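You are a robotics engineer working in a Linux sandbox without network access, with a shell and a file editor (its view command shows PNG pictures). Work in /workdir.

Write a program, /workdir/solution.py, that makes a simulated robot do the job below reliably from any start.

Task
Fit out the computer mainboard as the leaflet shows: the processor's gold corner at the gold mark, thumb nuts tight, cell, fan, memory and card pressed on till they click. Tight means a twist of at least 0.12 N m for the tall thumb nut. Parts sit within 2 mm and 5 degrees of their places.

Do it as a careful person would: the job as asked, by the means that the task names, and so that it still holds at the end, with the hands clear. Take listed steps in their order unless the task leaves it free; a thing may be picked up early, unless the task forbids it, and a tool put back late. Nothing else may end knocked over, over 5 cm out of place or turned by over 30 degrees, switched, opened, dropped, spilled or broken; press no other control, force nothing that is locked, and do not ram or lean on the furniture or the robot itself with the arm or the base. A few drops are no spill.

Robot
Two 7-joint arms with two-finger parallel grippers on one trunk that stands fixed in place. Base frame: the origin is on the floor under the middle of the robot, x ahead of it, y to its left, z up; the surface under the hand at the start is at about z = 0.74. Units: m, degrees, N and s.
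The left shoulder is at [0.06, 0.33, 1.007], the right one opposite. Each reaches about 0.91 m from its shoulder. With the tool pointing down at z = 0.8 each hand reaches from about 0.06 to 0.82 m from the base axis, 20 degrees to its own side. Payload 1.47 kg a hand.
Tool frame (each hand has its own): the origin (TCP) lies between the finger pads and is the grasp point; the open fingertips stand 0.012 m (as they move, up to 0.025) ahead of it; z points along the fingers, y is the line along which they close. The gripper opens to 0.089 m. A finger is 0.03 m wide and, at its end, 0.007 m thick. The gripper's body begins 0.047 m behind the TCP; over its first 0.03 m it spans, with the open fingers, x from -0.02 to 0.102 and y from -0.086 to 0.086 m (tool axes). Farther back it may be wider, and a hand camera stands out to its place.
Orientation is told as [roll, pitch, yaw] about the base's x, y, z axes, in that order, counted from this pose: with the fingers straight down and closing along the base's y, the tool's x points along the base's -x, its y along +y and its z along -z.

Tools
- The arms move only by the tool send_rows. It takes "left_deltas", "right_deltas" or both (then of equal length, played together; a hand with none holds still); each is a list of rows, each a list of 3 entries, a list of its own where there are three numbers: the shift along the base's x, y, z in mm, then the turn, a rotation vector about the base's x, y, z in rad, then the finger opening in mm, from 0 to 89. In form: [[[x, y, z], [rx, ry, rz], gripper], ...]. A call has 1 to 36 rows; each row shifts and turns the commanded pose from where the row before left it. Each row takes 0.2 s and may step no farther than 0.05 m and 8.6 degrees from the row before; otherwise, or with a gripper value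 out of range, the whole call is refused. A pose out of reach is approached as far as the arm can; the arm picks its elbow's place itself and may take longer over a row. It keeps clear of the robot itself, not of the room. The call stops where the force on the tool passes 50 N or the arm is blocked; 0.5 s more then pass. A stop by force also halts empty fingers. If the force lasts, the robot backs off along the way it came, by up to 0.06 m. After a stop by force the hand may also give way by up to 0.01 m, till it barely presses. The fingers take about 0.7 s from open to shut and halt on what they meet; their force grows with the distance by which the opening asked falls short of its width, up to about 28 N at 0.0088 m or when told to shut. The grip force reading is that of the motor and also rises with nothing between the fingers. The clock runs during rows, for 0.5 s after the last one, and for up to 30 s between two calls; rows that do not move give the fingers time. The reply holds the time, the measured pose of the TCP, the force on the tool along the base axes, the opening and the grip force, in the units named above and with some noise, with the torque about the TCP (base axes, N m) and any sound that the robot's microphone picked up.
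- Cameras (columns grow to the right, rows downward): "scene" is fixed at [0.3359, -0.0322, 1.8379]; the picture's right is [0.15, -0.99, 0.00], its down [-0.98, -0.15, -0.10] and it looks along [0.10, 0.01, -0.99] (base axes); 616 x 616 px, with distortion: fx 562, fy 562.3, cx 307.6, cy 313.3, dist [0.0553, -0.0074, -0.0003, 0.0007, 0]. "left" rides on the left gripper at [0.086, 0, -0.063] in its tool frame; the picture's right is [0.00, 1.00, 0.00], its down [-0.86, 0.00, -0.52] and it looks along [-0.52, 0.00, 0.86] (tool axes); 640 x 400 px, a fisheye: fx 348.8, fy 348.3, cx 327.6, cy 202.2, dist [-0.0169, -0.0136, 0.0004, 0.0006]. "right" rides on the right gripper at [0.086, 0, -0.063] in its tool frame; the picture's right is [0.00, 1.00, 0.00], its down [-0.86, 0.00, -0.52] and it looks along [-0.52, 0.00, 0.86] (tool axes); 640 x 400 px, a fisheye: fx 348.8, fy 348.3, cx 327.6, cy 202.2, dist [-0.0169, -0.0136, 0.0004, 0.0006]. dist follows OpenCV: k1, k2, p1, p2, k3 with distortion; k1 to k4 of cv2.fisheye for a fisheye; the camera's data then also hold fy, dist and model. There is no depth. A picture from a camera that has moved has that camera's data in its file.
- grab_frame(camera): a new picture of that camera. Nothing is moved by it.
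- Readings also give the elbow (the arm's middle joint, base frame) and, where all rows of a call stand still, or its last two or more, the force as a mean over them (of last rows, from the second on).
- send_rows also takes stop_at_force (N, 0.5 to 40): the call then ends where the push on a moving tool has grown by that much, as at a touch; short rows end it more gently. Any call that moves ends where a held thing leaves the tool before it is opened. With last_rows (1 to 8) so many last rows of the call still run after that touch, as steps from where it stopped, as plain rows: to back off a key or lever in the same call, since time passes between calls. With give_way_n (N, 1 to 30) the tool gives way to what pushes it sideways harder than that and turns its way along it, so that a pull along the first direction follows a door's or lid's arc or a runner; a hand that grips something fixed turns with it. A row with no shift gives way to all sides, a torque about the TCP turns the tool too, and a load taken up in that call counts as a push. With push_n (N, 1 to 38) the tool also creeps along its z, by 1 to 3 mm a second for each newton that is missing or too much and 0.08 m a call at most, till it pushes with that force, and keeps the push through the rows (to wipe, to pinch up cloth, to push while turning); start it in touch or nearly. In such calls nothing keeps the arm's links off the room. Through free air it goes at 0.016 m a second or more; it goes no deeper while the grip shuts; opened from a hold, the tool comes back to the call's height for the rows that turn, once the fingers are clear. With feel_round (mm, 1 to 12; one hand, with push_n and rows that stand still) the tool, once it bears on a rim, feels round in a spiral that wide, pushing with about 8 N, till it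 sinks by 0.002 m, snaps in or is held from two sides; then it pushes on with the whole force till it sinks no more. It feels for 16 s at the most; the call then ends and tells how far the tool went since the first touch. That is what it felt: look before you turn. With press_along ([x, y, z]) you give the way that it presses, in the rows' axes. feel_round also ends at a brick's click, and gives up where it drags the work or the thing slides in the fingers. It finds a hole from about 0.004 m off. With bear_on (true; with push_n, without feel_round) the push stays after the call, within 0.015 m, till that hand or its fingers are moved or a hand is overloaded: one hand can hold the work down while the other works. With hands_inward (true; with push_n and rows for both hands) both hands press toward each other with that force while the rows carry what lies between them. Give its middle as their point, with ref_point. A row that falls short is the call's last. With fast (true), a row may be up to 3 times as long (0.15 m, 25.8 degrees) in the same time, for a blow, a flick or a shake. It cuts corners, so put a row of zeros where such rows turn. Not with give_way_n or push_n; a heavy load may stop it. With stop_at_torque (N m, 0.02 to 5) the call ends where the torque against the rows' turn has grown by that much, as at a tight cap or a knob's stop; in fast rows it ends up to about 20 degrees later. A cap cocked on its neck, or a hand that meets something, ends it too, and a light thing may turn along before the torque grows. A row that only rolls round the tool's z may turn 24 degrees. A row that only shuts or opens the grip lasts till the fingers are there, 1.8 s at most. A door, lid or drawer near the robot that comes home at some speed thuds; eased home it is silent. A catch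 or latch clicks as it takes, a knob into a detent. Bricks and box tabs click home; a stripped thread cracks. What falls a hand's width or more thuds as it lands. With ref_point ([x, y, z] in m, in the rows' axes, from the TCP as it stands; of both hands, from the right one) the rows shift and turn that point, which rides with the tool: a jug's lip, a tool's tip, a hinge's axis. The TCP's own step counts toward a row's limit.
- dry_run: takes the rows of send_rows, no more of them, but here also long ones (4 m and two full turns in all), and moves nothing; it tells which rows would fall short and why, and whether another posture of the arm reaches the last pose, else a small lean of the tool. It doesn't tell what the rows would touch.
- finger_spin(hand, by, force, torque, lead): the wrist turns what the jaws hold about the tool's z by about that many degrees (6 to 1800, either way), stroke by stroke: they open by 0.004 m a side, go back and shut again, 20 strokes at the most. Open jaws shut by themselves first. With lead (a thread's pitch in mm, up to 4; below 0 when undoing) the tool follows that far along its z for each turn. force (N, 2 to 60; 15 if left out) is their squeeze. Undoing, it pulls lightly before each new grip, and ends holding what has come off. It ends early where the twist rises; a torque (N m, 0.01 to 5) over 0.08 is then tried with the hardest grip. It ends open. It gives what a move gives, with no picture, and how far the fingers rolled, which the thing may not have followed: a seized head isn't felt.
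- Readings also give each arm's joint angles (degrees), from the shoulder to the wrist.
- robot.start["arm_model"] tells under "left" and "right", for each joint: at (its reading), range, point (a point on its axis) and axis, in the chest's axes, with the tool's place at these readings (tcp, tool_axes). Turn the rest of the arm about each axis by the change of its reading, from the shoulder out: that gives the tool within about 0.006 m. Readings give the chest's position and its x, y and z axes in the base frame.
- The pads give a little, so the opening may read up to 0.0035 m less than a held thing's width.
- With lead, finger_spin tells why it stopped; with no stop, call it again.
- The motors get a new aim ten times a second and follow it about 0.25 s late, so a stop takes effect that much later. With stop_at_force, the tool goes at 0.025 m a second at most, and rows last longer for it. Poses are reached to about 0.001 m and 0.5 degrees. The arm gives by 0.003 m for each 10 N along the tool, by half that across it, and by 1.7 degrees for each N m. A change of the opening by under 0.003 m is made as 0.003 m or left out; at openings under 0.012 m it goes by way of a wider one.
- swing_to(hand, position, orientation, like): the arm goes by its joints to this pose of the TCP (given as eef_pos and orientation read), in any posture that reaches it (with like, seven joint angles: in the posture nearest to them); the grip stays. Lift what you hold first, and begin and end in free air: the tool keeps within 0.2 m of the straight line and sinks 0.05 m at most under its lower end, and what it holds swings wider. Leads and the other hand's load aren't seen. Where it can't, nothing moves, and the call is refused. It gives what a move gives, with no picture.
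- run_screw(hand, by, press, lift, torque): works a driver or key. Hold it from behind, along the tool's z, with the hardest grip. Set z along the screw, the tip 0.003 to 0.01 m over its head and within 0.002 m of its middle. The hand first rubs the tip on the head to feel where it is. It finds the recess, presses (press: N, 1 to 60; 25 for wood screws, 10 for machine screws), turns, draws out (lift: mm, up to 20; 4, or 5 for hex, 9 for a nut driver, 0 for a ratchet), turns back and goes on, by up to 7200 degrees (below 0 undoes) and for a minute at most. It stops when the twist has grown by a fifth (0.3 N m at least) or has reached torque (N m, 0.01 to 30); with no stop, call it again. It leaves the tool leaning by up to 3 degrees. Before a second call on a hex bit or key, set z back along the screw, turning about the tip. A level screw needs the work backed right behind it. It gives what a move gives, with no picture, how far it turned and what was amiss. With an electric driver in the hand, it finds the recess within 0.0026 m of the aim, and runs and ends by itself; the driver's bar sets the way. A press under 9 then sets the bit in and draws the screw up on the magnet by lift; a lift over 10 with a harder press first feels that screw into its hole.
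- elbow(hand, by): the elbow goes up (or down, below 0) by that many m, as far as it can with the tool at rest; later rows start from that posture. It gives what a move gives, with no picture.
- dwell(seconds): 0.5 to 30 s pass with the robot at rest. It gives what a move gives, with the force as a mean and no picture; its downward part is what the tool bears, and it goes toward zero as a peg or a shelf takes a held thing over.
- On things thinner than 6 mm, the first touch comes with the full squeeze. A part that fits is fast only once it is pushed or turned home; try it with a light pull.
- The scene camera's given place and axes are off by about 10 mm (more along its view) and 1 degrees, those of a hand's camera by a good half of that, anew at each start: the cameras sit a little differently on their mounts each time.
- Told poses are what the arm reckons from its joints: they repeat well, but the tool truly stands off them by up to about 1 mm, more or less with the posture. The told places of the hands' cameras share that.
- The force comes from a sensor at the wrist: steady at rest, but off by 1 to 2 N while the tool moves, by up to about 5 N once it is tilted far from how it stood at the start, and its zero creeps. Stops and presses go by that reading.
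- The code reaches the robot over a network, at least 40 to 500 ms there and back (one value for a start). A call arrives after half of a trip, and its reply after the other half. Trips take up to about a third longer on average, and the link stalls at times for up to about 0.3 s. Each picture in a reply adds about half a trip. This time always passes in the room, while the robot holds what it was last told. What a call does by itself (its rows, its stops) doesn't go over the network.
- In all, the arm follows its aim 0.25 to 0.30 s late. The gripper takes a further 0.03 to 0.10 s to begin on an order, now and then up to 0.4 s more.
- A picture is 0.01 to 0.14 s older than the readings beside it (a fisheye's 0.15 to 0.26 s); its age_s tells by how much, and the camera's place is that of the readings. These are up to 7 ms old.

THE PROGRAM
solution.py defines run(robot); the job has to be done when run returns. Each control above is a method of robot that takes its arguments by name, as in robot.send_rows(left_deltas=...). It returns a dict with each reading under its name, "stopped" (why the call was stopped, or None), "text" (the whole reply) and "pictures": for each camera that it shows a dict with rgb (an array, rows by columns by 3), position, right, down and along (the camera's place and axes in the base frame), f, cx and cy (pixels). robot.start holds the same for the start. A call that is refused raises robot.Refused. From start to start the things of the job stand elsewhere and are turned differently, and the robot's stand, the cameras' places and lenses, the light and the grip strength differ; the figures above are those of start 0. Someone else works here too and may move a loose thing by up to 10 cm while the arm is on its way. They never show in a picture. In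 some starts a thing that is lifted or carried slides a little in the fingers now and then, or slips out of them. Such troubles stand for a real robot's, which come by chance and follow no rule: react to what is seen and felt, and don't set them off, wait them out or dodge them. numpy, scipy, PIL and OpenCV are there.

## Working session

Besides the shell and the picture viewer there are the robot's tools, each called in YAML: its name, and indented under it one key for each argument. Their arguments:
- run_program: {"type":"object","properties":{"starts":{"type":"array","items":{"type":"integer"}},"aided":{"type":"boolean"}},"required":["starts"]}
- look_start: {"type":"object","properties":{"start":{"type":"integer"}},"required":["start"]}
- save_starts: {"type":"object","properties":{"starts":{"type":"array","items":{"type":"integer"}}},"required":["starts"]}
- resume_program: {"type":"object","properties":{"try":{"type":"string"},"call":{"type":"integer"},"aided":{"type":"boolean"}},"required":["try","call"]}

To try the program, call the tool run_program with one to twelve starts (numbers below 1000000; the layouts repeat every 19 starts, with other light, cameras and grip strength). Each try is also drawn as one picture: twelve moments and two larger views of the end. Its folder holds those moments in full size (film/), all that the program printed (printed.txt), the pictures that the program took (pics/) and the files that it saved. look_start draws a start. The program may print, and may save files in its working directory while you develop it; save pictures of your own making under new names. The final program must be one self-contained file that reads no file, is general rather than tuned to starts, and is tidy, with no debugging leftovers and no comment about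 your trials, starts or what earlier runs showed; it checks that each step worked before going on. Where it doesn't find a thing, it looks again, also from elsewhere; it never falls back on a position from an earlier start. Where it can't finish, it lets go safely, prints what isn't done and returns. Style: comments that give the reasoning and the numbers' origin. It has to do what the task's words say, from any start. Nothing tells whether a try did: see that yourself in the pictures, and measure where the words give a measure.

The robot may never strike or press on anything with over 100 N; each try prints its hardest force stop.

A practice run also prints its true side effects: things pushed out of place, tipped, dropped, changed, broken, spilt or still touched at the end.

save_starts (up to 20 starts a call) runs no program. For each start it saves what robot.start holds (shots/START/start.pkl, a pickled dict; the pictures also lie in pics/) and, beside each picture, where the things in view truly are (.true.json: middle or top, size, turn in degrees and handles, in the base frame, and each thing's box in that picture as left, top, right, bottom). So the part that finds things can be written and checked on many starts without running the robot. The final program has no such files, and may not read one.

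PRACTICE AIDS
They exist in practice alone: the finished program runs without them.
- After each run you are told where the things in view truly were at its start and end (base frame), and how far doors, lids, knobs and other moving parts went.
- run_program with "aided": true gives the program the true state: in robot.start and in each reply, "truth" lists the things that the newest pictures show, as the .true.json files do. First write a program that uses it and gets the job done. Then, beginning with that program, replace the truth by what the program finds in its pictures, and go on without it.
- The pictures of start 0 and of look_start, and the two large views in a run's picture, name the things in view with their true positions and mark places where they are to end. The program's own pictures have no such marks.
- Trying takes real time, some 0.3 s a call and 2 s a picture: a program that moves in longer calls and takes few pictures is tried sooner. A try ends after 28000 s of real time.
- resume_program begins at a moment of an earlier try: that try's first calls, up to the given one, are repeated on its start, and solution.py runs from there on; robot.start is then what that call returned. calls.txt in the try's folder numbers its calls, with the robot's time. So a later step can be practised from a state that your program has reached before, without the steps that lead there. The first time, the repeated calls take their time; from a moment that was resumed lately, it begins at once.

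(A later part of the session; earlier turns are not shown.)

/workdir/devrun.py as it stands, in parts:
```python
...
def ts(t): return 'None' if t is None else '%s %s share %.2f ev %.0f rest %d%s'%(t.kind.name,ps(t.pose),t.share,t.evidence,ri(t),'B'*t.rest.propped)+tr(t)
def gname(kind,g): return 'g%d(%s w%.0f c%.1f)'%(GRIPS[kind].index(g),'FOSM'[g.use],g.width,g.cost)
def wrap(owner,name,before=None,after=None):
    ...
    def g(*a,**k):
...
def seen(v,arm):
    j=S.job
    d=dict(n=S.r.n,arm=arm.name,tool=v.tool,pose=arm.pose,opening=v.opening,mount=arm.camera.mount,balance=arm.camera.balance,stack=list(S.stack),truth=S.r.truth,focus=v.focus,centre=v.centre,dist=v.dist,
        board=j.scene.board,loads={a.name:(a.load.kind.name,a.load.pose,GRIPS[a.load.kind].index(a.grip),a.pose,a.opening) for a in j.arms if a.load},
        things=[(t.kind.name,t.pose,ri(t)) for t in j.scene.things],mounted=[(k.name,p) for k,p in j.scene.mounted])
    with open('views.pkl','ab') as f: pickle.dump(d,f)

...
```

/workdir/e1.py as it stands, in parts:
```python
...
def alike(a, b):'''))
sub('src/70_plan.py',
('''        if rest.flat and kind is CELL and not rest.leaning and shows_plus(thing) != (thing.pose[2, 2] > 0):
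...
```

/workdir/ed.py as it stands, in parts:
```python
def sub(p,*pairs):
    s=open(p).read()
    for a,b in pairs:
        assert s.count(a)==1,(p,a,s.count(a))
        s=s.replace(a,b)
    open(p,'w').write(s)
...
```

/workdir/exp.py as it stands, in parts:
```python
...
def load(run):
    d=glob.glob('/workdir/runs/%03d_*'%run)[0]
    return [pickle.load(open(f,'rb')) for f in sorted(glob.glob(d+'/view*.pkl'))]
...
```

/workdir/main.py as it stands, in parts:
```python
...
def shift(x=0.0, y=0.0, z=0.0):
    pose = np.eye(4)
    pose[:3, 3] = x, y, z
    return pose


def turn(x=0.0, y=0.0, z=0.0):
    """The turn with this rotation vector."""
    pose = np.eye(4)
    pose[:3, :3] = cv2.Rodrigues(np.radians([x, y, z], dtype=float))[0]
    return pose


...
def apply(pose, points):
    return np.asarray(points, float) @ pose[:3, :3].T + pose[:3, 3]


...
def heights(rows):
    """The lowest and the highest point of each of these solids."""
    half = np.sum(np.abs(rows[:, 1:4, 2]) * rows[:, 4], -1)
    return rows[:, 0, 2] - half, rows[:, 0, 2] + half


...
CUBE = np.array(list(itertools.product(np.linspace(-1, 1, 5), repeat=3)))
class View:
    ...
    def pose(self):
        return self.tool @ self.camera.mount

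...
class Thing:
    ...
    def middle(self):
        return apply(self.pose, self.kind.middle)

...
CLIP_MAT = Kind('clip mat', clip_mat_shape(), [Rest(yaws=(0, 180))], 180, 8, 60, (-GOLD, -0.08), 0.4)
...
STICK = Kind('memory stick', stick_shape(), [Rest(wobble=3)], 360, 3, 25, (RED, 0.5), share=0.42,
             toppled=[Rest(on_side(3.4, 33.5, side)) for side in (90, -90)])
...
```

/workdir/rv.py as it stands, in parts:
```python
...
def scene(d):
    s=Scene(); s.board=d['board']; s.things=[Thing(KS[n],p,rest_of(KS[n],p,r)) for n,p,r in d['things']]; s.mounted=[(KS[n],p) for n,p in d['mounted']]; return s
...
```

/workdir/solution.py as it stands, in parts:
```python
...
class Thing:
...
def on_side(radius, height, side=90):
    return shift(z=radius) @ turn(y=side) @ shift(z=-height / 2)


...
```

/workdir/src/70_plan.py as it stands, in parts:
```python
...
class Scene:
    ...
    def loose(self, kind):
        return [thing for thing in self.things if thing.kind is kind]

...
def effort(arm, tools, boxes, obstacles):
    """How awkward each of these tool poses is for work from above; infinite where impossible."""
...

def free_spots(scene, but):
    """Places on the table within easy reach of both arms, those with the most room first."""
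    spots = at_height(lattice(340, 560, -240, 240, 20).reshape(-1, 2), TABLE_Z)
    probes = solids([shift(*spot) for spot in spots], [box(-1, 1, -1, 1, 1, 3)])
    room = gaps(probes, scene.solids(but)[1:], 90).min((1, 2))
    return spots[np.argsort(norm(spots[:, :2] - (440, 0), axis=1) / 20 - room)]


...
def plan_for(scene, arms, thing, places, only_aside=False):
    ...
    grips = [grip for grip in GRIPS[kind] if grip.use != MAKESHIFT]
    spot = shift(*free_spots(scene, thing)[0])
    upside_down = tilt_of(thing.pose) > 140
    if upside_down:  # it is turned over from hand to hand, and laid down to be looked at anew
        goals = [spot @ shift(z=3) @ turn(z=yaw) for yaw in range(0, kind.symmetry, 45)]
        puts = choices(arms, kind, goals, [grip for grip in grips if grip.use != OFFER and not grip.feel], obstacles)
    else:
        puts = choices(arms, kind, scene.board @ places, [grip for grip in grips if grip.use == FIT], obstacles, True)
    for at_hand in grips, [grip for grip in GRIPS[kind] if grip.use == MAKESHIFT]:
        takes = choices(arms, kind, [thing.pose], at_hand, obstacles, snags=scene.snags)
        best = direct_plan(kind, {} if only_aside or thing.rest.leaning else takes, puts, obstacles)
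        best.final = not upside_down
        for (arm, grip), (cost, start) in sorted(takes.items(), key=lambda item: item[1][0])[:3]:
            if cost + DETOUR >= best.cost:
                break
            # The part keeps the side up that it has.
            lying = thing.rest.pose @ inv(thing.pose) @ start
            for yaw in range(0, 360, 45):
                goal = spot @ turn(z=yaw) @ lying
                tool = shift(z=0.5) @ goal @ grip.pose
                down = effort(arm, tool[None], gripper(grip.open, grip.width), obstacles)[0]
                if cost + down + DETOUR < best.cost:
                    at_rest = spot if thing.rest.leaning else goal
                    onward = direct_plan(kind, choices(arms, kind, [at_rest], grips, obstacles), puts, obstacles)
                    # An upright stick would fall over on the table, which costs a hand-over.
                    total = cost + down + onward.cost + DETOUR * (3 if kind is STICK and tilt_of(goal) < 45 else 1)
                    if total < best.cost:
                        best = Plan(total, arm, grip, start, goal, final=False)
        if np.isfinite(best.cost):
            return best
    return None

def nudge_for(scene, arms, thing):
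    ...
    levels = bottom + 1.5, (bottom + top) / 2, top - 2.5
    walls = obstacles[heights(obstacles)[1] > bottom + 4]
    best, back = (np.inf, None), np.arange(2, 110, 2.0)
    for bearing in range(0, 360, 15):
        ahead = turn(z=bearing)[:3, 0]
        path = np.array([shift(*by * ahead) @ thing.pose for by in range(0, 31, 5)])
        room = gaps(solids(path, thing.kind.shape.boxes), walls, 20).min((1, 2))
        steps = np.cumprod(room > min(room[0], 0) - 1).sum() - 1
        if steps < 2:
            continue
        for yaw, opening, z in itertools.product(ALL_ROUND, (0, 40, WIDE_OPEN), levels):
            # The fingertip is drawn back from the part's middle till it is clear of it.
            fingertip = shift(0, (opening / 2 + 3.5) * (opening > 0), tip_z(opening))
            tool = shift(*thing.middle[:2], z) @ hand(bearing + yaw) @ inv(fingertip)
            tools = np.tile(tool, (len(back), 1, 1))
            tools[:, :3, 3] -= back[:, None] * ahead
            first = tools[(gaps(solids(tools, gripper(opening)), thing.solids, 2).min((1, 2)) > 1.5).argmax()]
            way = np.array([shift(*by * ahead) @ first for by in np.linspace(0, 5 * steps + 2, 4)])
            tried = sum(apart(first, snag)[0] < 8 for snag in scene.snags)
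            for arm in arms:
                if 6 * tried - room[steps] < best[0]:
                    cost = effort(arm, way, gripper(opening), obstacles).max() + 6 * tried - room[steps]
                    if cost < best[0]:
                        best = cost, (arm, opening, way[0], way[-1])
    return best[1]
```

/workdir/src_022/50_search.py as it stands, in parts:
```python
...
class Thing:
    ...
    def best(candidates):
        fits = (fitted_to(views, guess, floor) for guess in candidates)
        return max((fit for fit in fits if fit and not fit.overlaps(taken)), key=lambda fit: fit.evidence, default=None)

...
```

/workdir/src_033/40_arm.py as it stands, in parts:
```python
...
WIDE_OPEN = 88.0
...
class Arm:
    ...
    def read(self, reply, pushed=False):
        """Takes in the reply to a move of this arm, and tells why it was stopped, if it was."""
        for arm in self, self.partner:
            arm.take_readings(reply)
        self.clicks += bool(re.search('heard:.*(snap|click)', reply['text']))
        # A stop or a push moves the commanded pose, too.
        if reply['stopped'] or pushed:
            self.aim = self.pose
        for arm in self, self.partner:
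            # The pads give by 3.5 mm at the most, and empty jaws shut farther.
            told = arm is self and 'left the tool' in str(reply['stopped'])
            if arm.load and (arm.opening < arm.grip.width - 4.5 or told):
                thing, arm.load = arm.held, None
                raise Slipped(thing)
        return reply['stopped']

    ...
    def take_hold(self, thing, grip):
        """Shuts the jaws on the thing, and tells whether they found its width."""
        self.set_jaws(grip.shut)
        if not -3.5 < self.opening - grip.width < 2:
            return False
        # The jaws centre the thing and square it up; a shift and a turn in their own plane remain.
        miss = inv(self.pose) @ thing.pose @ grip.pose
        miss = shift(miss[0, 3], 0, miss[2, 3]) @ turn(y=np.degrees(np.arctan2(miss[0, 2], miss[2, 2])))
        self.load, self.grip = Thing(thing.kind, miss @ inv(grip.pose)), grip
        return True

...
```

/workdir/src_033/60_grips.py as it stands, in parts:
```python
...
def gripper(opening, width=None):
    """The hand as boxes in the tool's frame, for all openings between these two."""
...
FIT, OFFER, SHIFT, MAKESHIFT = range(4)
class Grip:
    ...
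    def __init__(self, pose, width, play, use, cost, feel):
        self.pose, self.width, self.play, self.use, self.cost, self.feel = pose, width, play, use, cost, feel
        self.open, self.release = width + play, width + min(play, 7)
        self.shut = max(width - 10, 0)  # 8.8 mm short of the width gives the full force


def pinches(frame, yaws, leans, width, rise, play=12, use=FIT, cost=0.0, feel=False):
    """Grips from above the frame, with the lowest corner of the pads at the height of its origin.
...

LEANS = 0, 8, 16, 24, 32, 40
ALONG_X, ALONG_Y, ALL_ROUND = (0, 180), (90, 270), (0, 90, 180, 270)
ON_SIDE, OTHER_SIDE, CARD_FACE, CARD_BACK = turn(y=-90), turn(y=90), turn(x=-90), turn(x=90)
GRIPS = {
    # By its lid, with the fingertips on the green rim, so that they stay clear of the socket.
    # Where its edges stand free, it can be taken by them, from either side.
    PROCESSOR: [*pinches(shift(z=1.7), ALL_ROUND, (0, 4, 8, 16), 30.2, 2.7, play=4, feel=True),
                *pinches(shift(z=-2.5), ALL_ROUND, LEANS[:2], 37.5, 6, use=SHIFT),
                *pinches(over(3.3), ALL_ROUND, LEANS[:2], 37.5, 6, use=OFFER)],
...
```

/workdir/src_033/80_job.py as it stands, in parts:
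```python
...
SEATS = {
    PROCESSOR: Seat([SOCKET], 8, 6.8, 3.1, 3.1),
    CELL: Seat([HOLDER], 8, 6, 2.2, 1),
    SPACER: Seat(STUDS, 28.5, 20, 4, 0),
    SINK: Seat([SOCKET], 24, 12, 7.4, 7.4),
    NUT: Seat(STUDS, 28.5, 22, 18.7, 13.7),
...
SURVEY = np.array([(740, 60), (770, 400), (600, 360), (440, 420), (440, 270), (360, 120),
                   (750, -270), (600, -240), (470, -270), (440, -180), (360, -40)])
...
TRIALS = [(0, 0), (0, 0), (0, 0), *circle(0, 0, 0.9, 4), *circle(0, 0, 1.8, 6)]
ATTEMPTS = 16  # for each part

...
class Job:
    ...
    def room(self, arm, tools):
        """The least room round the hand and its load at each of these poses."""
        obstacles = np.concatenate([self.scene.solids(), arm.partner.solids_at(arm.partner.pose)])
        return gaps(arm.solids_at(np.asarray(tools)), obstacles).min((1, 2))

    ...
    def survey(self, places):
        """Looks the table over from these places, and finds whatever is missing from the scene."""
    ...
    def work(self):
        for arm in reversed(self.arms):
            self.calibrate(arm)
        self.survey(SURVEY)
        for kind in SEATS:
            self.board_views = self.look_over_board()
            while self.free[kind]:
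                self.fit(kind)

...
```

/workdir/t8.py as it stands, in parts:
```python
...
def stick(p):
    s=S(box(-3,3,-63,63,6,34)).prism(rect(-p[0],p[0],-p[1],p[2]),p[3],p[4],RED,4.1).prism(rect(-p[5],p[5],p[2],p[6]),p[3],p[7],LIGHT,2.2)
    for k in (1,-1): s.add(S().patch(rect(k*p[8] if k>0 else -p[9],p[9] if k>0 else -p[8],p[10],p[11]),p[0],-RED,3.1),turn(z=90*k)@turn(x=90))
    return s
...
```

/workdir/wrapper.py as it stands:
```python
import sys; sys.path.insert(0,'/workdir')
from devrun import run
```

```bash
cd /workdir && cat > e2.py <<'E'
from ed import sub
sub('src/60_grips.py',
('''        self.shut = max(width - 10, 0)  # 8.8 mm short of the width gives the full force
''','''        self.shut = max(width - 10, 0)  # 8.8 mm short of the width gives the full force
        self.least, self.most = width - 3.5, width + 2  # the openings that show a hold; the pads give a little
'''),
('''LEANS = 0, 8, 16, 24, 32, 40
''','''def clutches(thing):
    """Grips for a part that lies askew. The jaws come down round its middle, along one of its
    axes, and shut on whatever is between them. As it may swing round, any opening will do."""
    points = np.concatenate([solid[0] + (CUBE * solid[4]) @ solid[1:4] for solid in thing.solids])
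    for axis, depth in itertools.product(thing.pose[:3, :3].T, (0.0, 0.3, 0.55)):
        frame = shift(*thing.middle) @ turn(z=np.degrees(np.arctan2(axis[1], axis[0])))
        x, y, z = apply(inv(frame), points).T
        y, z = y[np.abs(x) < 20], z[np.abs(x) < 20]
        tip = z.min() + max(0.8, depth * np.ptp(z))
        held = y[z > tip]
        # On a face that slopes up between them, the fingertips would slide off.
        slope = np.ptp(held) - np.ptp(y[z > min(tip + 3, z.max() - 0.1)])
        if abs(axis[2]) < 0.8 and np.ptp(held) < WIDE_OPEN - 12 and (slope < 2 or not depth):
            frame = inv(thing.pose) @ frame @ shift(0, (held.min() + held.max()) / 2, tip)
            for grip in pinches(frame, ALONG_X, LEANS[:4], np.ptp(held), z.max() - tip, 12, SHIFT, 5 * depth, True):
                grip.shut, grip.least, grip.most = 0.0, 2.5, grip.open - 1
                yield grip


LEANS = 0, 8, 16, 24, 32, 40
'''))
sub('src/40_arm.py',
('''            # The pads give by 3.5 mm at the most, and empty jaws shut farther.
''',''),
('''arm.opening < arm.grip.width - 4.5 or told''','''arm.opening < arm.grip.least - 1 or told'''),
('''        if not -3.5 < self.opening - grip.width < 2:''','''        if not grip.least < self.opening < grip.most:'''))
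sub('src/70_plan.py',
('''    for at_hand in grips, [grip for grip in GRIPS[kind] if grip.use == MAKESHIFT]:
''','''    askew = list(clutches(thing))
    for at_hand in grips, [grip for grip in GRIPS[kind] if grip.use == MAKESHIFT], askew:
'''),
('''            # The part keeps the side up that it has.
            lying = thing.rest.pose @ inv(thing.pose) @ start
            for yaw in range(0, 360, 45):
                goal = spot @ turn(z=yaw) @ lying
''','''            # The part keeps the side up that it has. What is clutched comes flat only when it is let go.
            flat = thing.rest.pose @ inv(thing.pose) @ start
            lying = shift(*-thing.middle[:2], -np.min(heights(thing.solids))) @ start if at_hand is askew else flat
            for yaw in range(0, 360, 45):
                goal = spot @ turn(z=yaw) @ lying
'''),
('''                    at_rest = spot if thing.rest.leaning else goal
''','''                    at_rest = spot if thing.rest.leaning else spot @ turn(z=yaw) @ flat
'''),
('''        if steps < 2:
            continue
''','''        if steps < 2:
            continue
        # Room is what it is pushed for, but it is not to be pushed out of the arms' reach.
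        gain = room[steps] - 0.2 * max(0, norm(path[steps, :2, 3] - EASY_PLACE) - 200)
'''),
('''                if 6 * tried - room[steps] < best[0]:
                    cost = effort(arm, way, gripper(opening), obstacles).max() + 6 * tried - room[steps]
''','''                if 6 * tried - gain < best[0]:
                    cost = effort(arm, way, gripper(opening), obstacles).max() + 6 * tried - gain
'''),
('''def free_spots(scene, but):''','''EASY_PLACE = 440, 0  # both arms reach it well


def free_spots(scene, but):'''),
('''spots[:, :2] - (440, 0)''','''spots[:, :2] - EASY_PLACE'''))
sub('src/80_job.py',
('ATTEMPTS = 16','ATTEMPTS = 30'),
('''        self.survey(SURVEY)
        for kind in SEATS:''','''        self.survey(SURVEY)
        for mat in self.scene.loose(CLIP_MAT):  # its outline is the same from both ends; the sticks tell them apart
            if sum(apply(inv(mat.pose), stick.middle)[0] for stick in self.scene.loose(STICK)) < 0:
                mat.pose = mat.pose @ turn(z=180)
        for kind in SEATS:'''))
sub('devrun.py',
("""def gname(kind,g): return 'g%d(%s w%.0f c%.1f)'%(GRIPS[kind].index(g),'FOSM'[g.use],g.width,g.cost)""",
"""def gi(kind,g): return GRIPS[kind].index(g) if g in GRIPS[kind] else -1
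def gname(kind,g): return '%s(%s w%.0f c%.1f)'%('g%d'%gi(kind,g) if gi(kind,g)>=0 else 'CLUTCH','FOSM'[g.use],g.width,g.cost)"""),
("GRIPS[a.load.kind].index(a.grip)","gi(a.load.kind,a.grip)"))
E
python3 e2.py; cat k17.py; cat lg; cat sm.py
```

```text
# offline plans for all layouts
from rv import *
PLACES={k:[shift(*p,s.release) for p in s.places] for k,s in SEATS.items()}
def rundir(s): return '/workdir/runs/%03d_start%d'%(19 if s in (1,2,3,5,6,7,8,9) else 20,s)
def scene_of(s):
    sc=Scene(); A=[Thing(KS[n],shift(z=-0.4)@p,KS[n].rests[r]) for n,p,r in pickle.load(open('/tmp/scene%d.pkl'%s,'rb'))]
    sc.board=levelled(A[0].pose); sc.things=A[1:]
    r=Fake(); r.start=pickle.load(open(rundir(s)+'/start.pkl','rb'))
    return sc,(Arm(r,'left'),Arm(r,'right'))
def gname(kind,g): return 'FOSM'[g.use]+'%d'%g.width+'^%.0f'%(6*(g.cost%(8/6) and g.cost))
def pname(kind,p): return 'NONE' if p is None else '%s%s%s%s %.0f'%(p.arm.name[0].upper(),gname(kind,p.grip),'>'+gname(kind,p.handover[0]) if p.handover else '','' if p.final else '>STAGE',p.cost)
if __name__=='__main__':
  for s in map(int,sys.argv[1:]):
    sc,arms=scene_of(s); o=[]; T=time.time()
    for kind,places in PLACES.items():
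        places=list(places); txt=''
        while sc.loose(kind):
            P=[(plan_for(sc,arms,t,np.array(places)),t) for t in sc.loose(kind)]
            p,t=min(P,key=lambda a:a[0].cost if a[0] else 1e9)
            if p is None or p.cost>9: txt+=' '+pname(kind,p)+str(t.middle[:2].round())
            i=0 if not p or not p.final else int(np.argmin([norm(place_of(sc.board@q)-place_of(p.goal)) for q in places]))
            sc.mounted.append((kind,places.pop(i))); sc.things.remove(t)
        if txt: o.append(kind.name[-5:]+txt)
    print(s,'; '.join(o),'(%.0fs)'%(time.time()-T),flush=True)
#!/bin/bash
# lg run[_startN] [from] [to]
r=${1%%_*}; s=${1#*_}; [ "$s" = "$1" ] && s='*'
f=$(ls -d /workdir/runs/$(printf %03d $r)_start$s | head -1)/log.txt
grep -v '^#[0-9]* pic' $f | sed -e 's/send_ //; s/ rows / /; s/, /,/g; s/([0-9.]*s)$//; s/ t=[0-9]*//; s/stop_at_force/F/; s/ 0deg//; s/  */ /g; s/\[ /[/g; s/ \]/]/g' | sed -e "${NOQ:-s/ q \[[^]]*\]//}" | grep -E "${G:-.}" | cut -c1-${W:-220} | sed -n "${2:-1},${3:-\$}p"
import sys,re,glob
# compact story of a run
for a in sys.argv[1:]:
    r,_,s=a.partition('_')
    for f in sorted(glob.glob('runs/%03d_start%s/log.txt'%(int(r),s or '*')),key=lambda p:int(p.split('start')[1].split('/')[0])):
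        out=[];n=0
        for l in open(f):
            m=re.match(r'#(\d+)',l)
            if m: n=int(m.group(1))
            if not l.startswith('@'): continue
            l=re.sub(r'\s+',' ',l[2:].strip()); t=None
            if l.startswith('DONE'): t='+'+l[5:].split()[-1]
            elif l.startswith('DROP'): t='\n  #%d DROP '%n+l[5:]
            elif l.startswith('GIVEUP'): t='#%d GIVEUP(%s)\n  '%(n,l[7:].split(' ',1)[1][-32:])
            elif l.startswith('CRASH'): t='CRASH'
            elif l.startswith('END'): t='\n  '+l
            elif l.startswith('put_down'): t='stage'
            elif l.startswith('setback'):
                for k,v in (('otherwise','oth'),('slipped','SLIP#%d'%n),('not where','gone'),('not get hold','nohold'),('does not go in','notin'),('no free way','noway'),('not stayed','notstayed'),('slid too far','slid'),('does not show','noboard')):
                    if k in l: t=v;break
                else: t='[#%d %s]'%(n,l[8:80])
            if t:
                if out and out[-1][0]==t: out[-1][1]+=1
                else: out.append([t,1])
        print('==',f.split('/')[1],' '.join(t+('x%d'%c if c>1 else '') for t,c in out))
```

```bash
cd /workdir && cp wrapper.py solution.py && echo '{"p":0,"skip":1,"seed":3,"order":[[["memory stick",2]]],"stage":{"memory stick":["lift",0,9,30]}}' > inject.json && python3 -c "
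from dev import *
t=Thing(STICK,shift(500,0,750)@turn(z=20)@on_side(8,33.5,60))
t0=time.time();G=list(clutches(t));print(len(G),time.time()-t0,sorted({(round(g.width,1),round(g.cost,1),g.use) for g in G})[:30])
for k in SEATS:
    t=Thing(k,shift(500,0,750)@turn(z=20)@turn(y=30)); G=list(clutches(t)); print(k.name,len(G),sorted({round(g.width) for g in G}))
"
```

```text
24 0.0014595985412597656 [(np.float64(31.1), 0.0, 2), (np.float64(31.1), 0.0, 3), (np.float64(31.1), 0.8, 3), (np.float64(31.1), 1.3, 2), (np.float64(31.1), 1.3, 3), (np.float64(31.1), 2.7, 2), (np.float64(31.1), 2.7, 3), (np.float64(31.1), 4.0, 2), (np.float64(31.1), 4.0, 3)]
processor 120 [25, 33, 38]
cell 72 [18, 19]
spacer 120 [12, 16]
heat sink 120 [49, 56, 65]
thumb nut 144 [17, 22, 26, 34]
fan 120 [32, 56]
memory stick 48 [16, 19]
card 72 [9]
```

run_program:
  starts: [0,1,2,3,4,5,6,7,8,9,10,11]

```text
start 0: the program ran to its end; ended at 1040 s after 473 calls; force stops 0; side effects: none; picture: runs/034_start0/film.png
truly, at the start (base frame, m): computer mainboard middle [0.629, 0.021, 0.761], turned -88.0 degrees; processor middle [0.56, 0.205, 0.753], turned -90.0 degrees; finned heat sink middle [0.524, -0.182, 0.759], turned 176.0 degrees; nylon spacer middle [0.718, 0.228, 0.75], turned -31.0 degrees; nylon spacer middle [0.618, 0.328, 0.75], turned 126.0 degrees; nylon spacer middle [0.388, 0.355, 0.746], turned 30.0 degrees; nylon spacer middle [0.423, 0.043, 0.746], turned 33.0 degrees; coin cell middle [0.56, 0.29, 0.753], turned -90.0 degrees; tall thumb nut middle [0.711, 0.417, 0.747], turned -5.0 degrees; tall thumb nut middle [0.666, 0.306, 0.752], turned -138.0 degrees; tall thumb nut middle [0.664, 0.257, 0.752], turned -75.0 degrees; tall thumb nut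 middle [0.77, 0.211, 0.747], turned -8.0 degrees; square fan middle [0.394, -0.282, 0.747], turned 132.0 degrees; memory stick middle [0.679, -0.189, 0.761], turned -83.0 degrees; memory stick middle [0.684, -0.231, 0.761], turned -83.0 degrees; network card middle [0.636, -0.314, 0.752], turned -105.0 degrees
truly, at the end (base frame, m): computer mainboard middle [0.629, 0.021, 0.761], turned -88.0 degrees; processor middle [0.56, 0.205, 0.753], turned -90.0 degrees; finned heat sink middle [0.524, -0.182, 0.759], turned 176.0 degrees; nylon spacer middle [0.718, 0.228, 0.75], turned -31.0 degrees; nylon spacer middle [0.618, 0.328, 0.75], turned 126.0 degrees; nylon spacer middle [0.388, 0.355, 0.746], turned 30.0 degrees; nylon spacer middle [0.423, 0.043, 0.746], turned 33.0 degrees; coin cell middle [0.56, 0.29, 0.753], turned -90.0 degrees; tall thumb nut middle [0.711, 0.417, 0.747], turned -5.0 degrees; tall thumb nut middle [0.666, 0.306, 0.752], turned -138.0 degrees; tall thumb nut middle [0.664, 0.257, 0.752], turned -75.0 degrees; tall thumb nut middle [0.77, 0.211, 0.747], turned -8.0 degrees; square fan middle [0.394, -0.282, 0.747], turned 132.0 degrees; memory stick middle [0.654, -0.051, 0.774], turned -88.0 degrees; memory stick middle [0.653, -0.031, 0.774], turned -88.0 degrees; network card middle [0.636, -0.312, 0.752], turned -105.0 degrees

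start 1: the program ran to its end; ended at 2541 s after 998 calls; force stops 1, the hardest at 50 N; side effects: none; picture: runs/034_start1/film.png
truly, at the start (base frame, m): computer mainboard middle [0.618, -0.035, 0.761], turned -90.0 degrees; processor middle [0.56, 0.155, 0.753], turned -90.0 degrees; finned heat sink middle [0.431, -0.222, 0.759], turned 128.0 degrees; nylon spacer middle [0.453, 0.045, 0.746], turned -147.0 degrees; nylon spacer middle [0.478, 0.338, 0.746], turned -2.0 degrees; nylon spacer middle [0.773, 0.194, 0.746], turned -116.0 degrees; nylon spacer middle [0.468, 0.218, 0.746], turned -69.0 degrees; coin cell middle [0.56, 0.24, 0.753], turned -90.0 degrees; tall thumb nut middle [0.67, 0.281, 0.752], turned 67.0 degrees; tall thumb nut middle [0.706, 0.185, 0.752], turned -69.0 degrees; tall thumb nut middle [0.739, 0.154, 0.75], turned 8.0 degrees; tall thumb nut middle [0.755, 0.077, 0.748], turned -136.0 degrees; square fan middle [0.499, -0.342, 0.747], turned -21.0 degrees; memory stick middle [0.69, -0.194, 0.761], turned -89.0 degrees; memory stick middle [0.69, -0.236, 0.761], turned -89.0 degrees; network card middle [0.645, -0.441, 0.748], turned 170.0 degrees
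truly, at the end (base frame, m): computer mainboard middle [0.618, -0.035, 0.761], turned -90.0 degrees; processor middle [0.56, 0.155, 0.753], turned -90.0 degrees; finned heat sink middle [0.431, -0.222, 0.759], turned 128.0 degrees; nylon spacer middle [0.453, 0.045, 0.746], turned -147.0 degrees; nylon spacer middle [0.478, 0.338, 0.746], turned -2.0 degrees; nylon spacer middle [0.773, 0.194, 0.746], turned -116.0 degrees; nylon spacer middle [0.468, 0.218, 0.746], turned -69.0 degrees; coin cell middle [0.56, 0.24, 0.753], turned -90.0 degrees; tall thumb nut middle [0.67, 0.281, 0.752], turned 67.0 degrees; tall thumb nut middle [0.706, 0.185, 0.752], turned -69.0 degrees; tall thumb nut middle [0.739, 0.154, 0.75], turned 8.0 degrees; tall thumb nut middle [0.755, 0.077, 0.748], turned -136.0 degrees; square fan middle [0.499, -0.342, 0.747], turned -21.0 degrees; memory stick middle [0.64, -0.087, 0.774], turned -90.0 degrees; memory stick middle [0.638, -0.103, 0.778], turned -90.0 degrees; network card middle [0.645, -0.441, 0.748], turned 170.0 degrees

start 2: the program ran to its end; ended at 711 s after 349 calls; force stops 0; side effects: none; picture: runs/034_start2/film.png
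truly, at the start (base frame, m): computer mainboard middle [0.683, 0.025, 0.761], turned -96.0 degrees; processor middle [0.61, 0.205, 0.753], turned -90.0 degrees; finned heat sink middle [0.492, -0.107, 0.759], turned -65.0 degrees; nylon spacer middle [0.537, 0.298, 0.746], turned 118.0 degrees; nylon spacer middle [0.707, 0.18, 0.75], turned -42.0 degrees; nylon spacer middle [0.512, 0.179, 0.746], turned 74.0 degrees; nylon spacer middle [0.496, 0.04, 0.746], turned -16.0 degrees; coin cell middle [0.61, 0.29, 0.753], turned -90.0 degrees; tall thumb nut middle [0.719, 0.353, 0.752], turned -178.0 degrees; tall thumb nut middle [0.723, 0.276, 0.752], turned 45.0 degrees; tall thumb nut middle [0.86, 0.257, 0.747], turned -80.0 degrees; tall thumb nut middle [0.751, 0.174, 0.752], turned -19.0 degrees; square fan middle [0.595, -0.421, 0.747], turned 11.0 degrees; memory stick middle [0.739, -0.134, 0.761], turned -92.0 degrees; memory stick middle [0.738, -0.176, 0.761], turned -92.0 degrees; network card middle [0.725, -0.344, 0.75], turned 20.0 degrees
truly, at the end (base frame, m): computer mainboard middle [0.683, 0.025, 0.761], turned -96.0 degrees; processor middle [0.61, 0.205, 0.753], turned -90.0 degrees; finned heat sink middle [0.492, -0.107, 0.759], turned -65.0 degrees; nylon spacer middle [0.537, 0.298, 0.746], turned 118.0 degrees; nylon spacer middle [0.707, 0.18, 0.75], turned -42.0 degrees; nylon spacer middle [0.512, 0.179, 0.746], turned 74.0 degrees; nylon spacer middle [0.45, 0.069, 0.746], turned 9.0 degrees; coin cell middle [0.61, 0.29, 0.753], turned -90.0 degrees; tall thumb nut middle [0.719, 0.353, 0.752], turned -178.0 degrees; tall thumb nut middle [0.723, 0.276, 0.752], turned 45.0 degrees; tall thumb nut middle [0.86, 0.257,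 0.747], turned -80.0 degrees; tall thumb nut middle [0.751, 0.174, 0.752], turned -19.0 degrees; square fan middle [0.595, -0.421, 0.747], turned 11.0 degrees; memory stick middle [0.697, -0.05, 0.774], turned -96.0 degrees; memory stick middle [0.699, -0.031, 0.774], turned -96.0 degrees; network card middle [0.727, -0.345, 0.75], turned 18.0 degrees

start 3: the program ran to its end; ended at 1813 s after 938 calls; force stops 0; side effects: none; picture: runs/034_start3/film.png
truly, at the start (base frame, m): computer mainboard middle [0.637, 0.009, 0.761], turned -92.0 degrees; processor middle [0.56, 0.205, 0.753], turned -90.0 degrees; finned heat sink middle [0.452, -0.088, 0.759], turned -1.0 degrees; nylon spacer middle [0.437, 0.091, 0.746], turned -61.0 degrees; nylon spacer middle [0.552, 0.389, 0.746], turned -154.0 degrees; nylon spacer middle [0.629, 0.452, 0.746], turned -28.0 degrees; nylon spacer middle [0.449, 0.347, 0.746], turned -154.0 degrees; coin cell middle [0.56, 0.29, 0.753], turned -90.0 degrees; tall thumb nut middle [0.735, 0.396, 0.747], turned -118.0 degrees; tall thumb nut middle [0.794, 0.264, 0.747], turned -84.0 degrees; tall thumb nut middle [0.76, 0.195, 0.747], turned 57.0 degrees; tall thumb nut middle [0.706, 0.156, 0.75], turned -155.0 degrees; square fan middle [0.403, -0.222, 0.747], turned 63.0 degrees; memory stick middle [0.642, -0.188, 0.761], turned -80.0 degrees; memory stick middle [0.649, -0.229, 0.761], turned -80.0 degrees; network card middle [0.632, -0.369, 0.751], turned -35.0 degrees
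truly, at the end (base frame, m): computer mainboard middle [0.637, 0.009, 0.761], turned -92.0 degrees; processor middle [0.56, 0.205, 0.753], turned -90.0 degrees; finned heat sink middle [0.452, -0.088, 0.759], turned -1.0 degrees; nylon spacer middle [0.437, 0.091, 0.746], turned -61.0 degrees; nylon spacer middle [0.552, 0.389, 0.746], turned -154.0 degrees; nylon spacer middle [0.629, 0.452, 0.746], turned -28.0 degrees; nylon spacer middle [0.449, 0.347, 0.746], turned -154.0 degrees; coin cell middle [0.56, 0.29, 0.753], turned -90.0 degrees; tall thumb nut middle [0.735, 0.396, 0.747], turned -118.0 degrees; tall thumb nut middle [0.794, 0.264, 0.747], turned -84.0 degrees; tall thumb nut middle [0.76, 0.195, 0.747], turned 57.0 degrees; tall thumb nut middle [0.706, 0.156, 0.75], turned -155.0 degrees; square fan middle [0.403, -0.222, 0.747], turned 63.0 degrees; memory stick middle [0.656, -0.064, 0.774], turned -92.0 degrees; memory stick middle [0.656, -0.045, 0.774], turned -92.0 degrees; network card middle [0.632, -0.377, 0.751], turned -34.0 degrees

start 4: the program ran to its end; ended at 1225 s after 644 calls; force stops 0; side effects: none; picture: runs/034_start4/film.png
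truly, at the start (base frame, m): computer mainboard middle [0.618, 0.015, 0.761], turned -90.0 degrees; processor middle [0.525, 0.223, 0.753], turned -66.0 degrees; finned heat sink middle [0.503, -0.2, 0.759], turned -153.0 degrees; nylon spacer middle [0.756, -0.002, 0.746], turned -3.0 degrees; nylon spacer middle [0.633, 0.376, 0.75], turned -153.0 degrees; nylon spacer middle [0.649, 0.311, 0.75], turned 45.0 degrees; nylon spacer middle [0.474, 0.103, 0.746], turned -14.0 degrees; coin cell middle [0.489, 0.3, 0.753], turned -66.0 degrees; tall thumb nut middle [0.759, 0.37, 0.747], turned 37.0 degrees; tall thumb nut middle [0.797, 0.248, 0.748], turned 53.0 degrees; tall thumb nut middle [0.682, 0.322, 0.749], turned 145.0 degrees; tall thumb nut middle [0.673, 0.265, 0.752], turned -118.0 degrees; square fan middle [0.402, -0.313, 0.747], turned -34.0 degrees; memory stick middle [0.679, -0.155, 0.761], turned -96.0 degrees; memory stick middle [0.674, -0.197, 0.761], turned -96.0 degrees; network card middle [0.69, -0.301, 0.752], turned -110.0 degrees
truly, at the end (base frame, m): computer mainboard middle [0.618, 0.015, 0.761], turned -90.0 degrees; processor middle [0.525, 0.223, 0.753], turned -66.0 degrees; finned heat sink middle [0.503, -0.2, 0.759], turned -153.0 degrees; nylon spacer middle [0.756, -0.002, 0.746], turned -3.0 degrees; nylon spacer middle [0.633, 0.376, 0.75], turned -153.0 degrees; nylon spacer middle [0.649, 0.311, 0.75], turned 45.0 degrees; nylon spacer middle [0.474, 0.103, 0.746], turned -14.0 degrees; coin cell middle [0.489, 0.3, 0.753], turned -66.0 degrees; tall thumb nut middle [0.759, 0.37, 0.747], turned 37.0 degrees; tall thumb nut middle [0.797, 0.248, 0.748], turned 53.0 degrees; tall thumb nut middle [0.682, 0.322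, 0.749], turned 145.0 degrees; tall thumb nut middle [0.673, 0.265, 0.752], turned -118.0 degrees; square fan middle [0.402, -0.313, 0.747], turned -34.0 degrees; memory stick middle [0.64, -0.058, 0.774], turned -90.0 degrees; memory stick middle [0.64, -0.039, 0.774], turned -90.0 degrees; network card middle [0.69, -0.301, 0.752], turned -110.0 degrees

start 5: the program ran to its end; ended at 1962 s after 748 calls; force stops 0; side effects: none; picture: runs/034_start5/film.png
truly, at the start (base frame, m): computer mainboard middle [0.583, 0.095, 0.761], turned 86.0 degrees; processor middle [0.56, 0.305, 0.753], turned -90.0 degrees; finned heat sink middle [0.38, -0.037, 0.759], turned -39.0 degrees; nylon spacer middle [0.497, 0.242, 0.746], turned 135.0 degrees; nylon spacer middle [0.592, 0.455, 0.75], turned -160.0 degrees; nylon spacer middle [0.494, 0.392, 0.746], turned -54.0 degrees; nylon spacer middle [0.396, 0.262, 0.746], turned 52.0 degrees; coin cell middle [0.56, 0.39, 0.753], turned -90.0 degrees; tall thumb nut middle [0.821, 0.373, 0.747], turned 72.0 degrees; tall thumb nut middle [0.743, 0.324, 0.749], turned 149.0 degrees; tall thumb nut middle [0.663, 0.306, 0.752], turned 54.0 degrees; tall thumb nut middle [0.753, 0.202, 0.748], turned -47.0 degrees; square fan middle [0.494, -0.227, 0.747], turned -58.0 degrees; memory stick middle [0.656, -0.062, 0.761], turned -89.0 degrees; memory stick middle [0.657, -0.104, 0.761], turned -89.0 degrees; network card middle [0.738, -0.22, 0.751], turned 16.0 degrees
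truly, at the end (base frame, m): computer mainboard middle [0.583, 0.095, 0.761], turned 86.0 degrees; processor middle [0.56, 0.305, 0.753], turned -90.0 degrees; finned heat sink middle [0.38, -0.037, 0.759], turned -39.0 degrees; nylon spacer middle [0.497, 0.242, 0.746], turned 135.0 degrees; nylon spacer middle [0.592, 0.455, 0.75], turned -160.0 degrees; nylon spacer middle [0.494, 0.392, 0.746], turned -54.0 degrees; nylon spacer middle [0.396, 0.262, 0.746], turned 52.0 degrees; coin cell middle [0.56, 0.39, 0.753], turned -90.0 degrees; tall thumb nut middle [0.821, 0.373, 0.747], turned 72.0 degrees; tall thumb nut middle [0.743, 0.324, 0.749], turned 149.0 degrees; tall thumb nut middle [0.663, 0.306, 0.752], turned 54.0 degrees; tall thumb nut middle [0.753, 0.202, 0.748], turned -47.0 degrees; square fan middle [0.494, -0.227, 0.747], turned -58.0 degrees; memory stick middle [0.566, 0.166, 0.768], turned 86.0 degrees; memory stick middle [0.565, 0.147, 0.774], turned 86.0 degrees; network card middle [0.738, -0.219, 0.751], turned 17.0 degrees

start 6: the program ran to its end; ended at 455 s after 245 calls; force stops 0; side effects: none; picture: runs/034_start6/film.png
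truly, at the start (base frame, m): computer mainboard middle [0.602, 0.101, 0.761], turned -91.0 degrees; processor middle [0.56, 0.305, 0.753], turned -90.0 degrees; finned heat sink middle [0.447, -0.115, 0.759], turned 37.0 degrees; nylon spacer middle [0.737, 0.145, 0.746], turned 132.0 degrees; nylon spacer middle [0.467, 0.198, 0.746], turned 7.0 degrees; nylon spacer middle [0.762, 0.405, 0.746], turned -24.0 degrees; nylon spacer middle [0.749, 0.079, 0.746], turned -25.0 degrees; coin cell middle [0.56, 0.39, 0.753], turned -90.0 degrees; tall thumb nut middle [0.707, 0.525, 0.747], turned 3.0 degrees; tall thumb nut middle [0.705, 0.446, 0.752], turned -89.0 degrees; tall thumb nut middle [0.658, 0.323, 0.752], turned -73.0 degrees; tall thumb nut middle [0.718, 0.306, 0.751], turned 2.0 degrees; square fan middle [0.572, -0.317, 0.747], turned -42.0 degrees; memory stick middle [0.648, -0.079, 0.761], turned -91.0 degrees; memory stick middle [0.647, -0.121, 0.761], turned -91.0 degrees; network card middle [0.664, -0.214, 0.752], turned -91.0 degrees
truly, at the end (base frame, m): computer mainboard middle [0.602, 0.101, 0.761], turned -91.0 degrees; processor middle [0.56, 0.305, 0.753], turned -90.0 degrees; finned heat sink middle [0.447, -0.115, 0.759], turned 37.0 degrees; nylon spacer middle [0.737, 0.145, 0.746], turned 132.0 degrees; nylon spacer middle [0.467, 0.198, 0.746], turned 7.0 degrees; nylon spacer middle [0.762, 0.405, 0.746], turned -24.0 degrees; nylon spacer middle [0.749, 0.079, 0.746], turned -25.0 degrees; coin cell middle [0.56, 0.39, 0.753], turned -90.0 degrees; tall thumb nut middle [0.707, 0.525, 0.747], turned 3.0 degrees; tall thumb nut middle [0.705, 0.446, 0.752], turned -89.0 degrees; tall thumb nut middle [0.658, 0.323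, 0.752], turned -73.0 degrees; tall thumb nut middle [0.718, 0.306, 0.751], turned 2.0 degrees; square fan middle [0.572, -0.317, 0.747], turned -42.0 degrees; memory stick middle [0.623, 0.028, 0.774], turned -90.0 degrees; memory stick middle [0.623, 0.046, 0.774], turned -91.0 degrees; network card middle [0.665, -0.214, 0.752], turned -91.0 degrees

start 7: the program ran to its end; ended at 493 s after 276 calls; force stops 0; side effects: none; picture: runs/034_start7/film.png
truly, at the start (base frame, m): computer mainboard middle [0.638, 0.003, 0.761], turned -84.0 degrees; processor middle [0.61, 0.205, 0.753], turned -90.0 degrees; finned heat sink middle [0.531, -0.218, 0.759], turned -87.0 degrees; nylon spacer middle [0.483, 0.157, 0.746], turned 26.0 degrees; nylon spacer middle [0.692, 0.333, 0.75], turned -157.0 degrees; nylon spacer middle [0.505, 0.261, 0.746], turned -119.0 degrees; nylon spacer middle [0.464, -0.042, 0.746], turned 53.0 degrees; coin cell middle [0.61, 0.29, 0.753], turned -90.0 degrees; tall thumb nut middle [0.594, 0.393, 0.747], turned 115.0 degrees; tall thumb nut middle [0.782, 0.267, 0.749], turned 127.0 degrees; tall thumb nut middle [0.731, 0.203, 0.752], turned -92.0 degrees; tall thumb nut middle [0.779, 0.163, 0.749], turned 164.0 degrees; square fan middle [0.408, -0.23, 0.747], turned 51.0 degrees; memory stick middle [0.733, -0.155, 0.761], turned -90.0 degrees; memory stick middle [0.733, -0.197, 0.761], turned -90.0 degrees; network card middle [0.758, -0.288, 0.752], turned -97.0 degrees
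truly, at the end (base frame, m): computer mainboard middle [0.638, 0.003, 0.761], turned -84.0 degrees; processor middle [0.61, 0.205, 0.753], turned -90.0 degrees; finned heat sink middle [0.531, -0.218, 0.759], turned -87.0 degrees; nylon spacer middle [0.483, 0.157, 0.746], turned 26.0 degrees; nylon spacer middle [0.692, 0.333, 0.75], turned -157.0 degrees; nylon spacer middle [0.505, 0.261, 0.746], turned -119.0 degrees; nylon spacer middle [0.464, -0.042, 0.746], turned 53.0 degrees; coin cell middle [0.61, 0.29, 0.753], turned -90.0 degrees; tall thumb nut middle [0.594, 0.393, 0.747], turned 115.0 degrees; tall thumb nut middle [0.782, 0.267, 0.749], turned 127.0 degrees; tall thumb nut middle [0.731, 0.203, 0.752], turned -92.0 degrees; tall thumb nut middle [0.779, 0.163, 0.749], turned 164.0 degrees; square fan middle [0.408, -0.23, 0.747], turned 51.0 degrees; memory stick middle [0.665, -0.049, 0.774], turned -84.0 degrees; memory stick middle [0.667, -0.068, 0.774], turned -84.0 degrees; network card middle [0.758, -0.29, 0.752], turned -97.0 degrees

start 8: the program ran to its end; ended at 717 s after 359 calls; force stops 0; side effects: none; picture: runs/034_start8/film.png
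truly, at the start (base frame, m): computer mainboard middle [0.645, 0.071, 0.761], turned -86.0 degrees; processor middle [0.552, 0.291, 0.753], turned -102.0 degrees; finned heat sink middle [0.338, -0.119, 0.759], turned 112.0 degrees; nylon spacer middle [0.44, 0.133, 0.746], turned 163.0 degrees; nylon spacer middle [0.688, 0.301, 0.75], turned -132.0 degrees; nylon spacer middle [0.808, 0.375, 0.746], turned -93.0 degrees; nylon spacer middle [0.506, 0.122, 0.746], turned -69.0 degrees; coin cell middle [0.569, 0.374, 0.753], turned -102.0 degrees; tall thumb nut middle [0.683, 0.439, 0.75], turned 72.0 degrees; tall thumb nut middle [0.672, 0.335, 0.752], turned -107.0 degrees; tall thumb nut middle [0.633, 0.306, 0.755], turned -11.0 degrees; tall thumb nut middle [0.701, 0.256, 0.752], turned -107.0 degrees; square fan middle [0.5, -0.204, 0.747], turned -52.0 degrees; memory stick middle [0.65, -0.134, 0.761], turned -84.0 degrees; memory stick middle [0.654, -0.176, 0.761], turned -84.0 degrees; network card middle [0.635, -0.299, 0.748], turned -167.0 degrees
truly, at the end (base frame, m): computer mainboard middle [0.645, 0.071, 0.761], turned -86.0 degrees; processor middle [0.552, 0.291, 0.753], turned -102.0 degrees; finned heat sink middle [0.338, -0.119, 0.759], turned 112.0 degrees; nylon spacer middle [0.44, 0.133, 0.746], turned 163.0 degrees; nylon spacer middle [0.688, 0.301, 0.75], turned -132.0 degrees; nylon spacer middle [0.808, 0.375, 0.746], turned -93.0 degrees; nylon spacer middle [0.506, 0.122, 0.746], turned -69.0 degrees; coin cell middle [0.569, 0.374, 0.753], turned -102.0 degrees; tall thumb nut middle [0.683, 0.439, 0.75], turned 72.0 degrees; tall thumb nut middle [0.672, 0.335, 0.752], turned -107.0 degrees; tall thumb nut middle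 [0.633, 0.306, 0.755], turned -11.0 degrees; tall thumb nut middle [0.701, 0.256, 0.752], turned -107.0 degrees; square fan middle [0.5, -0.204, 0.747], turned -52.0 degrees; memory stick middle [0.672, -0.001, 0.774], turned -86.0 degrees; memory stick middle [0.671, 0.018, 0.774], turned -87.0 degrees; network card middle [0.635, -0.3, 0.748], turned -167.0 degrees

start 9: the program ran to its end; ended at 746 s after 339 calls; force stops 0; side effects: none; picture: runs/034_start9/film.png
truly, at the start (base frame, m): computer mainboard middle [0.656, 0.104, 0.761], turned 84.0 degrees; processor middle [0.521, 0.297, 0.753], turned -84.0 degrees; finned heat sink middle [0.452, 0.184, 0.759], turned 0.0 degrees; nylon spacer middle [0.597, 0.493, 0.746], turned 95.0 degrees; nylon spacer middle [0.731, 0.37, 0.746], turned 139.0 degrees; nylon spacer middle [0.603, 0.368, 0.75], turned -83.0 degrees; nylon spacer middle [0.51, 0.413, 0.75], turned -130.0 degrees; coin cell middle [0.513, 0.381, 0.753], turned -84.0 degrees; tall thumb nut middle [0.666, 0.544, 0.747], turned 51.0 degrees; tall thumb nut middle [0.781, 0.376, 0.747], turned -67.0 degrees; tall thumb nut middle [0.653, 0.341, 0.766], turned 96.0 degrees; tall thumb nut middle [0.732, 0.333, 0.748], turned 179.0 degrees; square fan middle [0.551, -0.306, 0.747], turned -66.0 degrees; memory stick middle [0.688, -0.066, 0.761], turned -96.0 degrees; memory stick middle [0.684, -0.107, 0.761], turned -96.0 degrees; network card middle [0.753, -0.222, 0.751], turned 81.0 degrees
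truly, at the end (base frame, m): computer mainboard middle [0.656, 0.104, 0.761], turned 84.0 degrees; processor middle [0.521, 0.297, 0.753], turned -84.0 degrees; finned heat sink middle [0.452, 0.184, 0.759], turned 0.0 degrees; nylon spacer middle [0.597, 0.493, 0.746], turned 95.0 degrees; nylon spacer middle [0.731, 0.37, 0.746], turned 139.0 degrees; nylon spacer middle [0.603, 0.368, 0.75], turned -83.0 degrees; nylon spacer middle [0.51, 0.413, 0.75], turned -130.0 degrees; coin cell middle [0.513, 0.381, 0.753], turned -84.0 degrees; tall thumb nut middle [0.666, 0.544, 0.747], turned 51.0 degrees; tall thumb nut middle [0.781, 0.376, 0.747], turned -67.0 degrees; tall thumb nut middle [0.653, 0.341, 0.766], turned 96.0 degrees; tall thumb nut middle [0.732, 0.333, 0.748], turned 179.0 degrees; square fan middle [0.551, -0.306, 0.747], turned -66.0 degrees; memory stick middle [0.643, 0.179, 0.774], turned 83.0 degrees; memory stick middle [0.64, 0.159, 0.774], turned 84.0 degrees; network card middle [0.753, -0.222, 0.751], turned 81.0 degrees

start 10: the program ran to its end; ended at 469 s after 246 calls; force stops 0; side effects: none; picture: runs/034_start10/film.png
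truly, at the start (base frame, m): computer mainboard middle [0.666, 0.055, 0.761], turned -85.0 degrees; processor middle [0.51, 0.248, 0.753], turned -85.0 degrees; finned heat sink middle [0.563, -0.178, 0.759], turned -101.0 degrees; nylon spacer middle [0.654, 0.253, 0.75], turned -141.0 degrees; nylon spacer middle [0.477, 0.386, 0.75], turned -132.0 degrees; nylon spacer middle [0.52, 0.154, 0.746], turned 99.0 degrees; nylon spacer middle [0.763, 0.382, 0.746], turned -70.0 degrees; coin cell middle [0.503, 0.333, 0.753], turned -85.0 degrees; tall thumb nut middle [0.819, 0.35, 0.748], turned 65.0 degrees; tall thumb nut middle [0.643, 0.366, 0.752], turned -8.0 degrees; tall thumb nut middle [0.69, 0.299, 0.749], turned -135.0 degrees; tall thumb nut middle [0.68, 0.22, 0.75], turned -71.0 degrees; square fan middle [0.504, -0.347, 0.747], turned -127.0 degrees; memory stick middle [0.733, -0.105, 0.761], turned -90.0 degrees; memory stick middle [0.733, -0.147, 0.761], turned -90.0 degrees; network card middle [0.766, -0.261, 0.752], turned -118.0 degrees
truly, at the end (base frame, m): computer mainboard middle [0.666, 0.055, 0.761], turned -85.0 degrees; processor middle [0.51, 0.248, 0.753], turned -85.0 degrees; finned heat sink middle [0.563, -0.178, 0.759], turned -101.0 degrees; nylon spacer middle [0.654, 0.253, 0.75], turned -141.0 degrees; nylon spacer middle [0.477, 0.386, 0.75], turned -132.0 degrees; nylon spacer middle [0.52, 0.154, 0.746], turned 99.0 degrees; nylon spacer middle [0.763, 0.382, 0.746], turned -70.0 degrees; coin cell middle [0.503, 0.333, 0.753], turned -85.0 degrees; tall thumb nut middle [0.819, 0.35, 0.748], turned 65.0 degrees; tall thumb nut middle [0.643, 0.366, 0.752], turned -8.0 degrees; tall thumb nut middle [0.69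, 0.299, 0.749], turned -135.0 degrees; tall thumb nut middle [0.68, 0.22, 0.75], turned -71.0 degrees; square fan middle [0.504, -0.347, 0.747], turned -127.0 degrees; memory stick middle [0.693, 0.003, 0.774], turned -85.0 degrees; memory stick middle [0.695, -0.016, 0.774], turned -85.0 degrees; network card middle [0.765, -0.26, 0.752], turned -118.0 degrees

start 11: the program ran to its end; ended at 476 s after 274 calls; force stops 0; side effects: none; picture: runs/034_start11/film.png
truly, at the start (base frame, m): computer mainboard middle [0.618, 0.015, 0.761], turned -90.0 degrees; processor middle [0.56, 0.205, 0.753], turned -90.0 degrees; finned heat sink middle [0.429, -0.093, 0.759], turned -154.0 degrees; nylon spacer middle [0.446, 0.132, 0.746], turned -149.0 degrees; nylon spacer middle [0.472, 0.071, 0.746], turned -99.0 degrees; nylon spacer middle [0.705, 0.345, 0.75], turned 127.0 degrees; nylon spacer middle [0.763, 0.071, 0.746], turned -134.0 degrees; coin cell middle [0.56, 0.29, 0.753], turned -90.0 degrees; tall thumb nut middle [0.771, 0.333, 0.748], turned -174.0 degrees; tall thumb nut middle [0.696, 0.284, 0.766], turned 90.0 degrees; tall thumb nut middle [0.808, 0.274, 0.748], turned -113.0 degrees; tall thumb nut middle [0.762, 0.12, 0.747], turned -113.0 degrees; square fan middle [0.447, -0.282, 0.747], turned -68.0 degrees; memory stick middle [0.613, -0.154, 0.761], turned -70.0 degrees; memory stick middle [0.627, -0.194, 0.761], turned -70.0 degrees; network card middle [0.69, -0.293, 0.752], turned -47.0 degrees
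truly, at the end (base frame, m): computer mainboard middle [0.618, 0.015, 0.761], turned -90.0 degrees; processor middle [0.56, 0.205, 0.753], turned -90.0 degrees; finned heat sink middle [0.429, -0.093, 0.759], turned -154.0 degrees; nylon spacer middle [0.446, 0.132, 0.746], turned -149.0 degrees; nylon spacer middle [0.472, 0.071, 0.746], turned -99.0 degrees; nylon spacer middle [0.705, 0.345, 0.75], turned 127.0 degrees; nylon spacer middle [0.763, 0.071, 0.746], turned -134.0 degrees; coin cell middle [0.56, 0.29, 0.753], turned -90.0 degrees; tall thumb nut middle [0.771, 0.333, 0.748], turned -174.0 degrees; tall thumb nut middle [0.696, 0.284, 0.766], turned 90.0 degrees; tall thumb nut middle [0.808, 0.274, 0.748], turned -113.0 degrees; tall thumb nut middle [0.762, 0.12, 0.747], turned -113.0 degrees; square fan middle [0.447, -0.282, 0.747], turned -68.0 degrees; memory stick middle [0.64, -0.039, 0.774], turned -90.0 degrees; memory stick middle [0.64, -0.058, 0.774], turned -90.0 degrees; network card middle [0.687, -0.294, 0.752], turned -47.0 degrees
```

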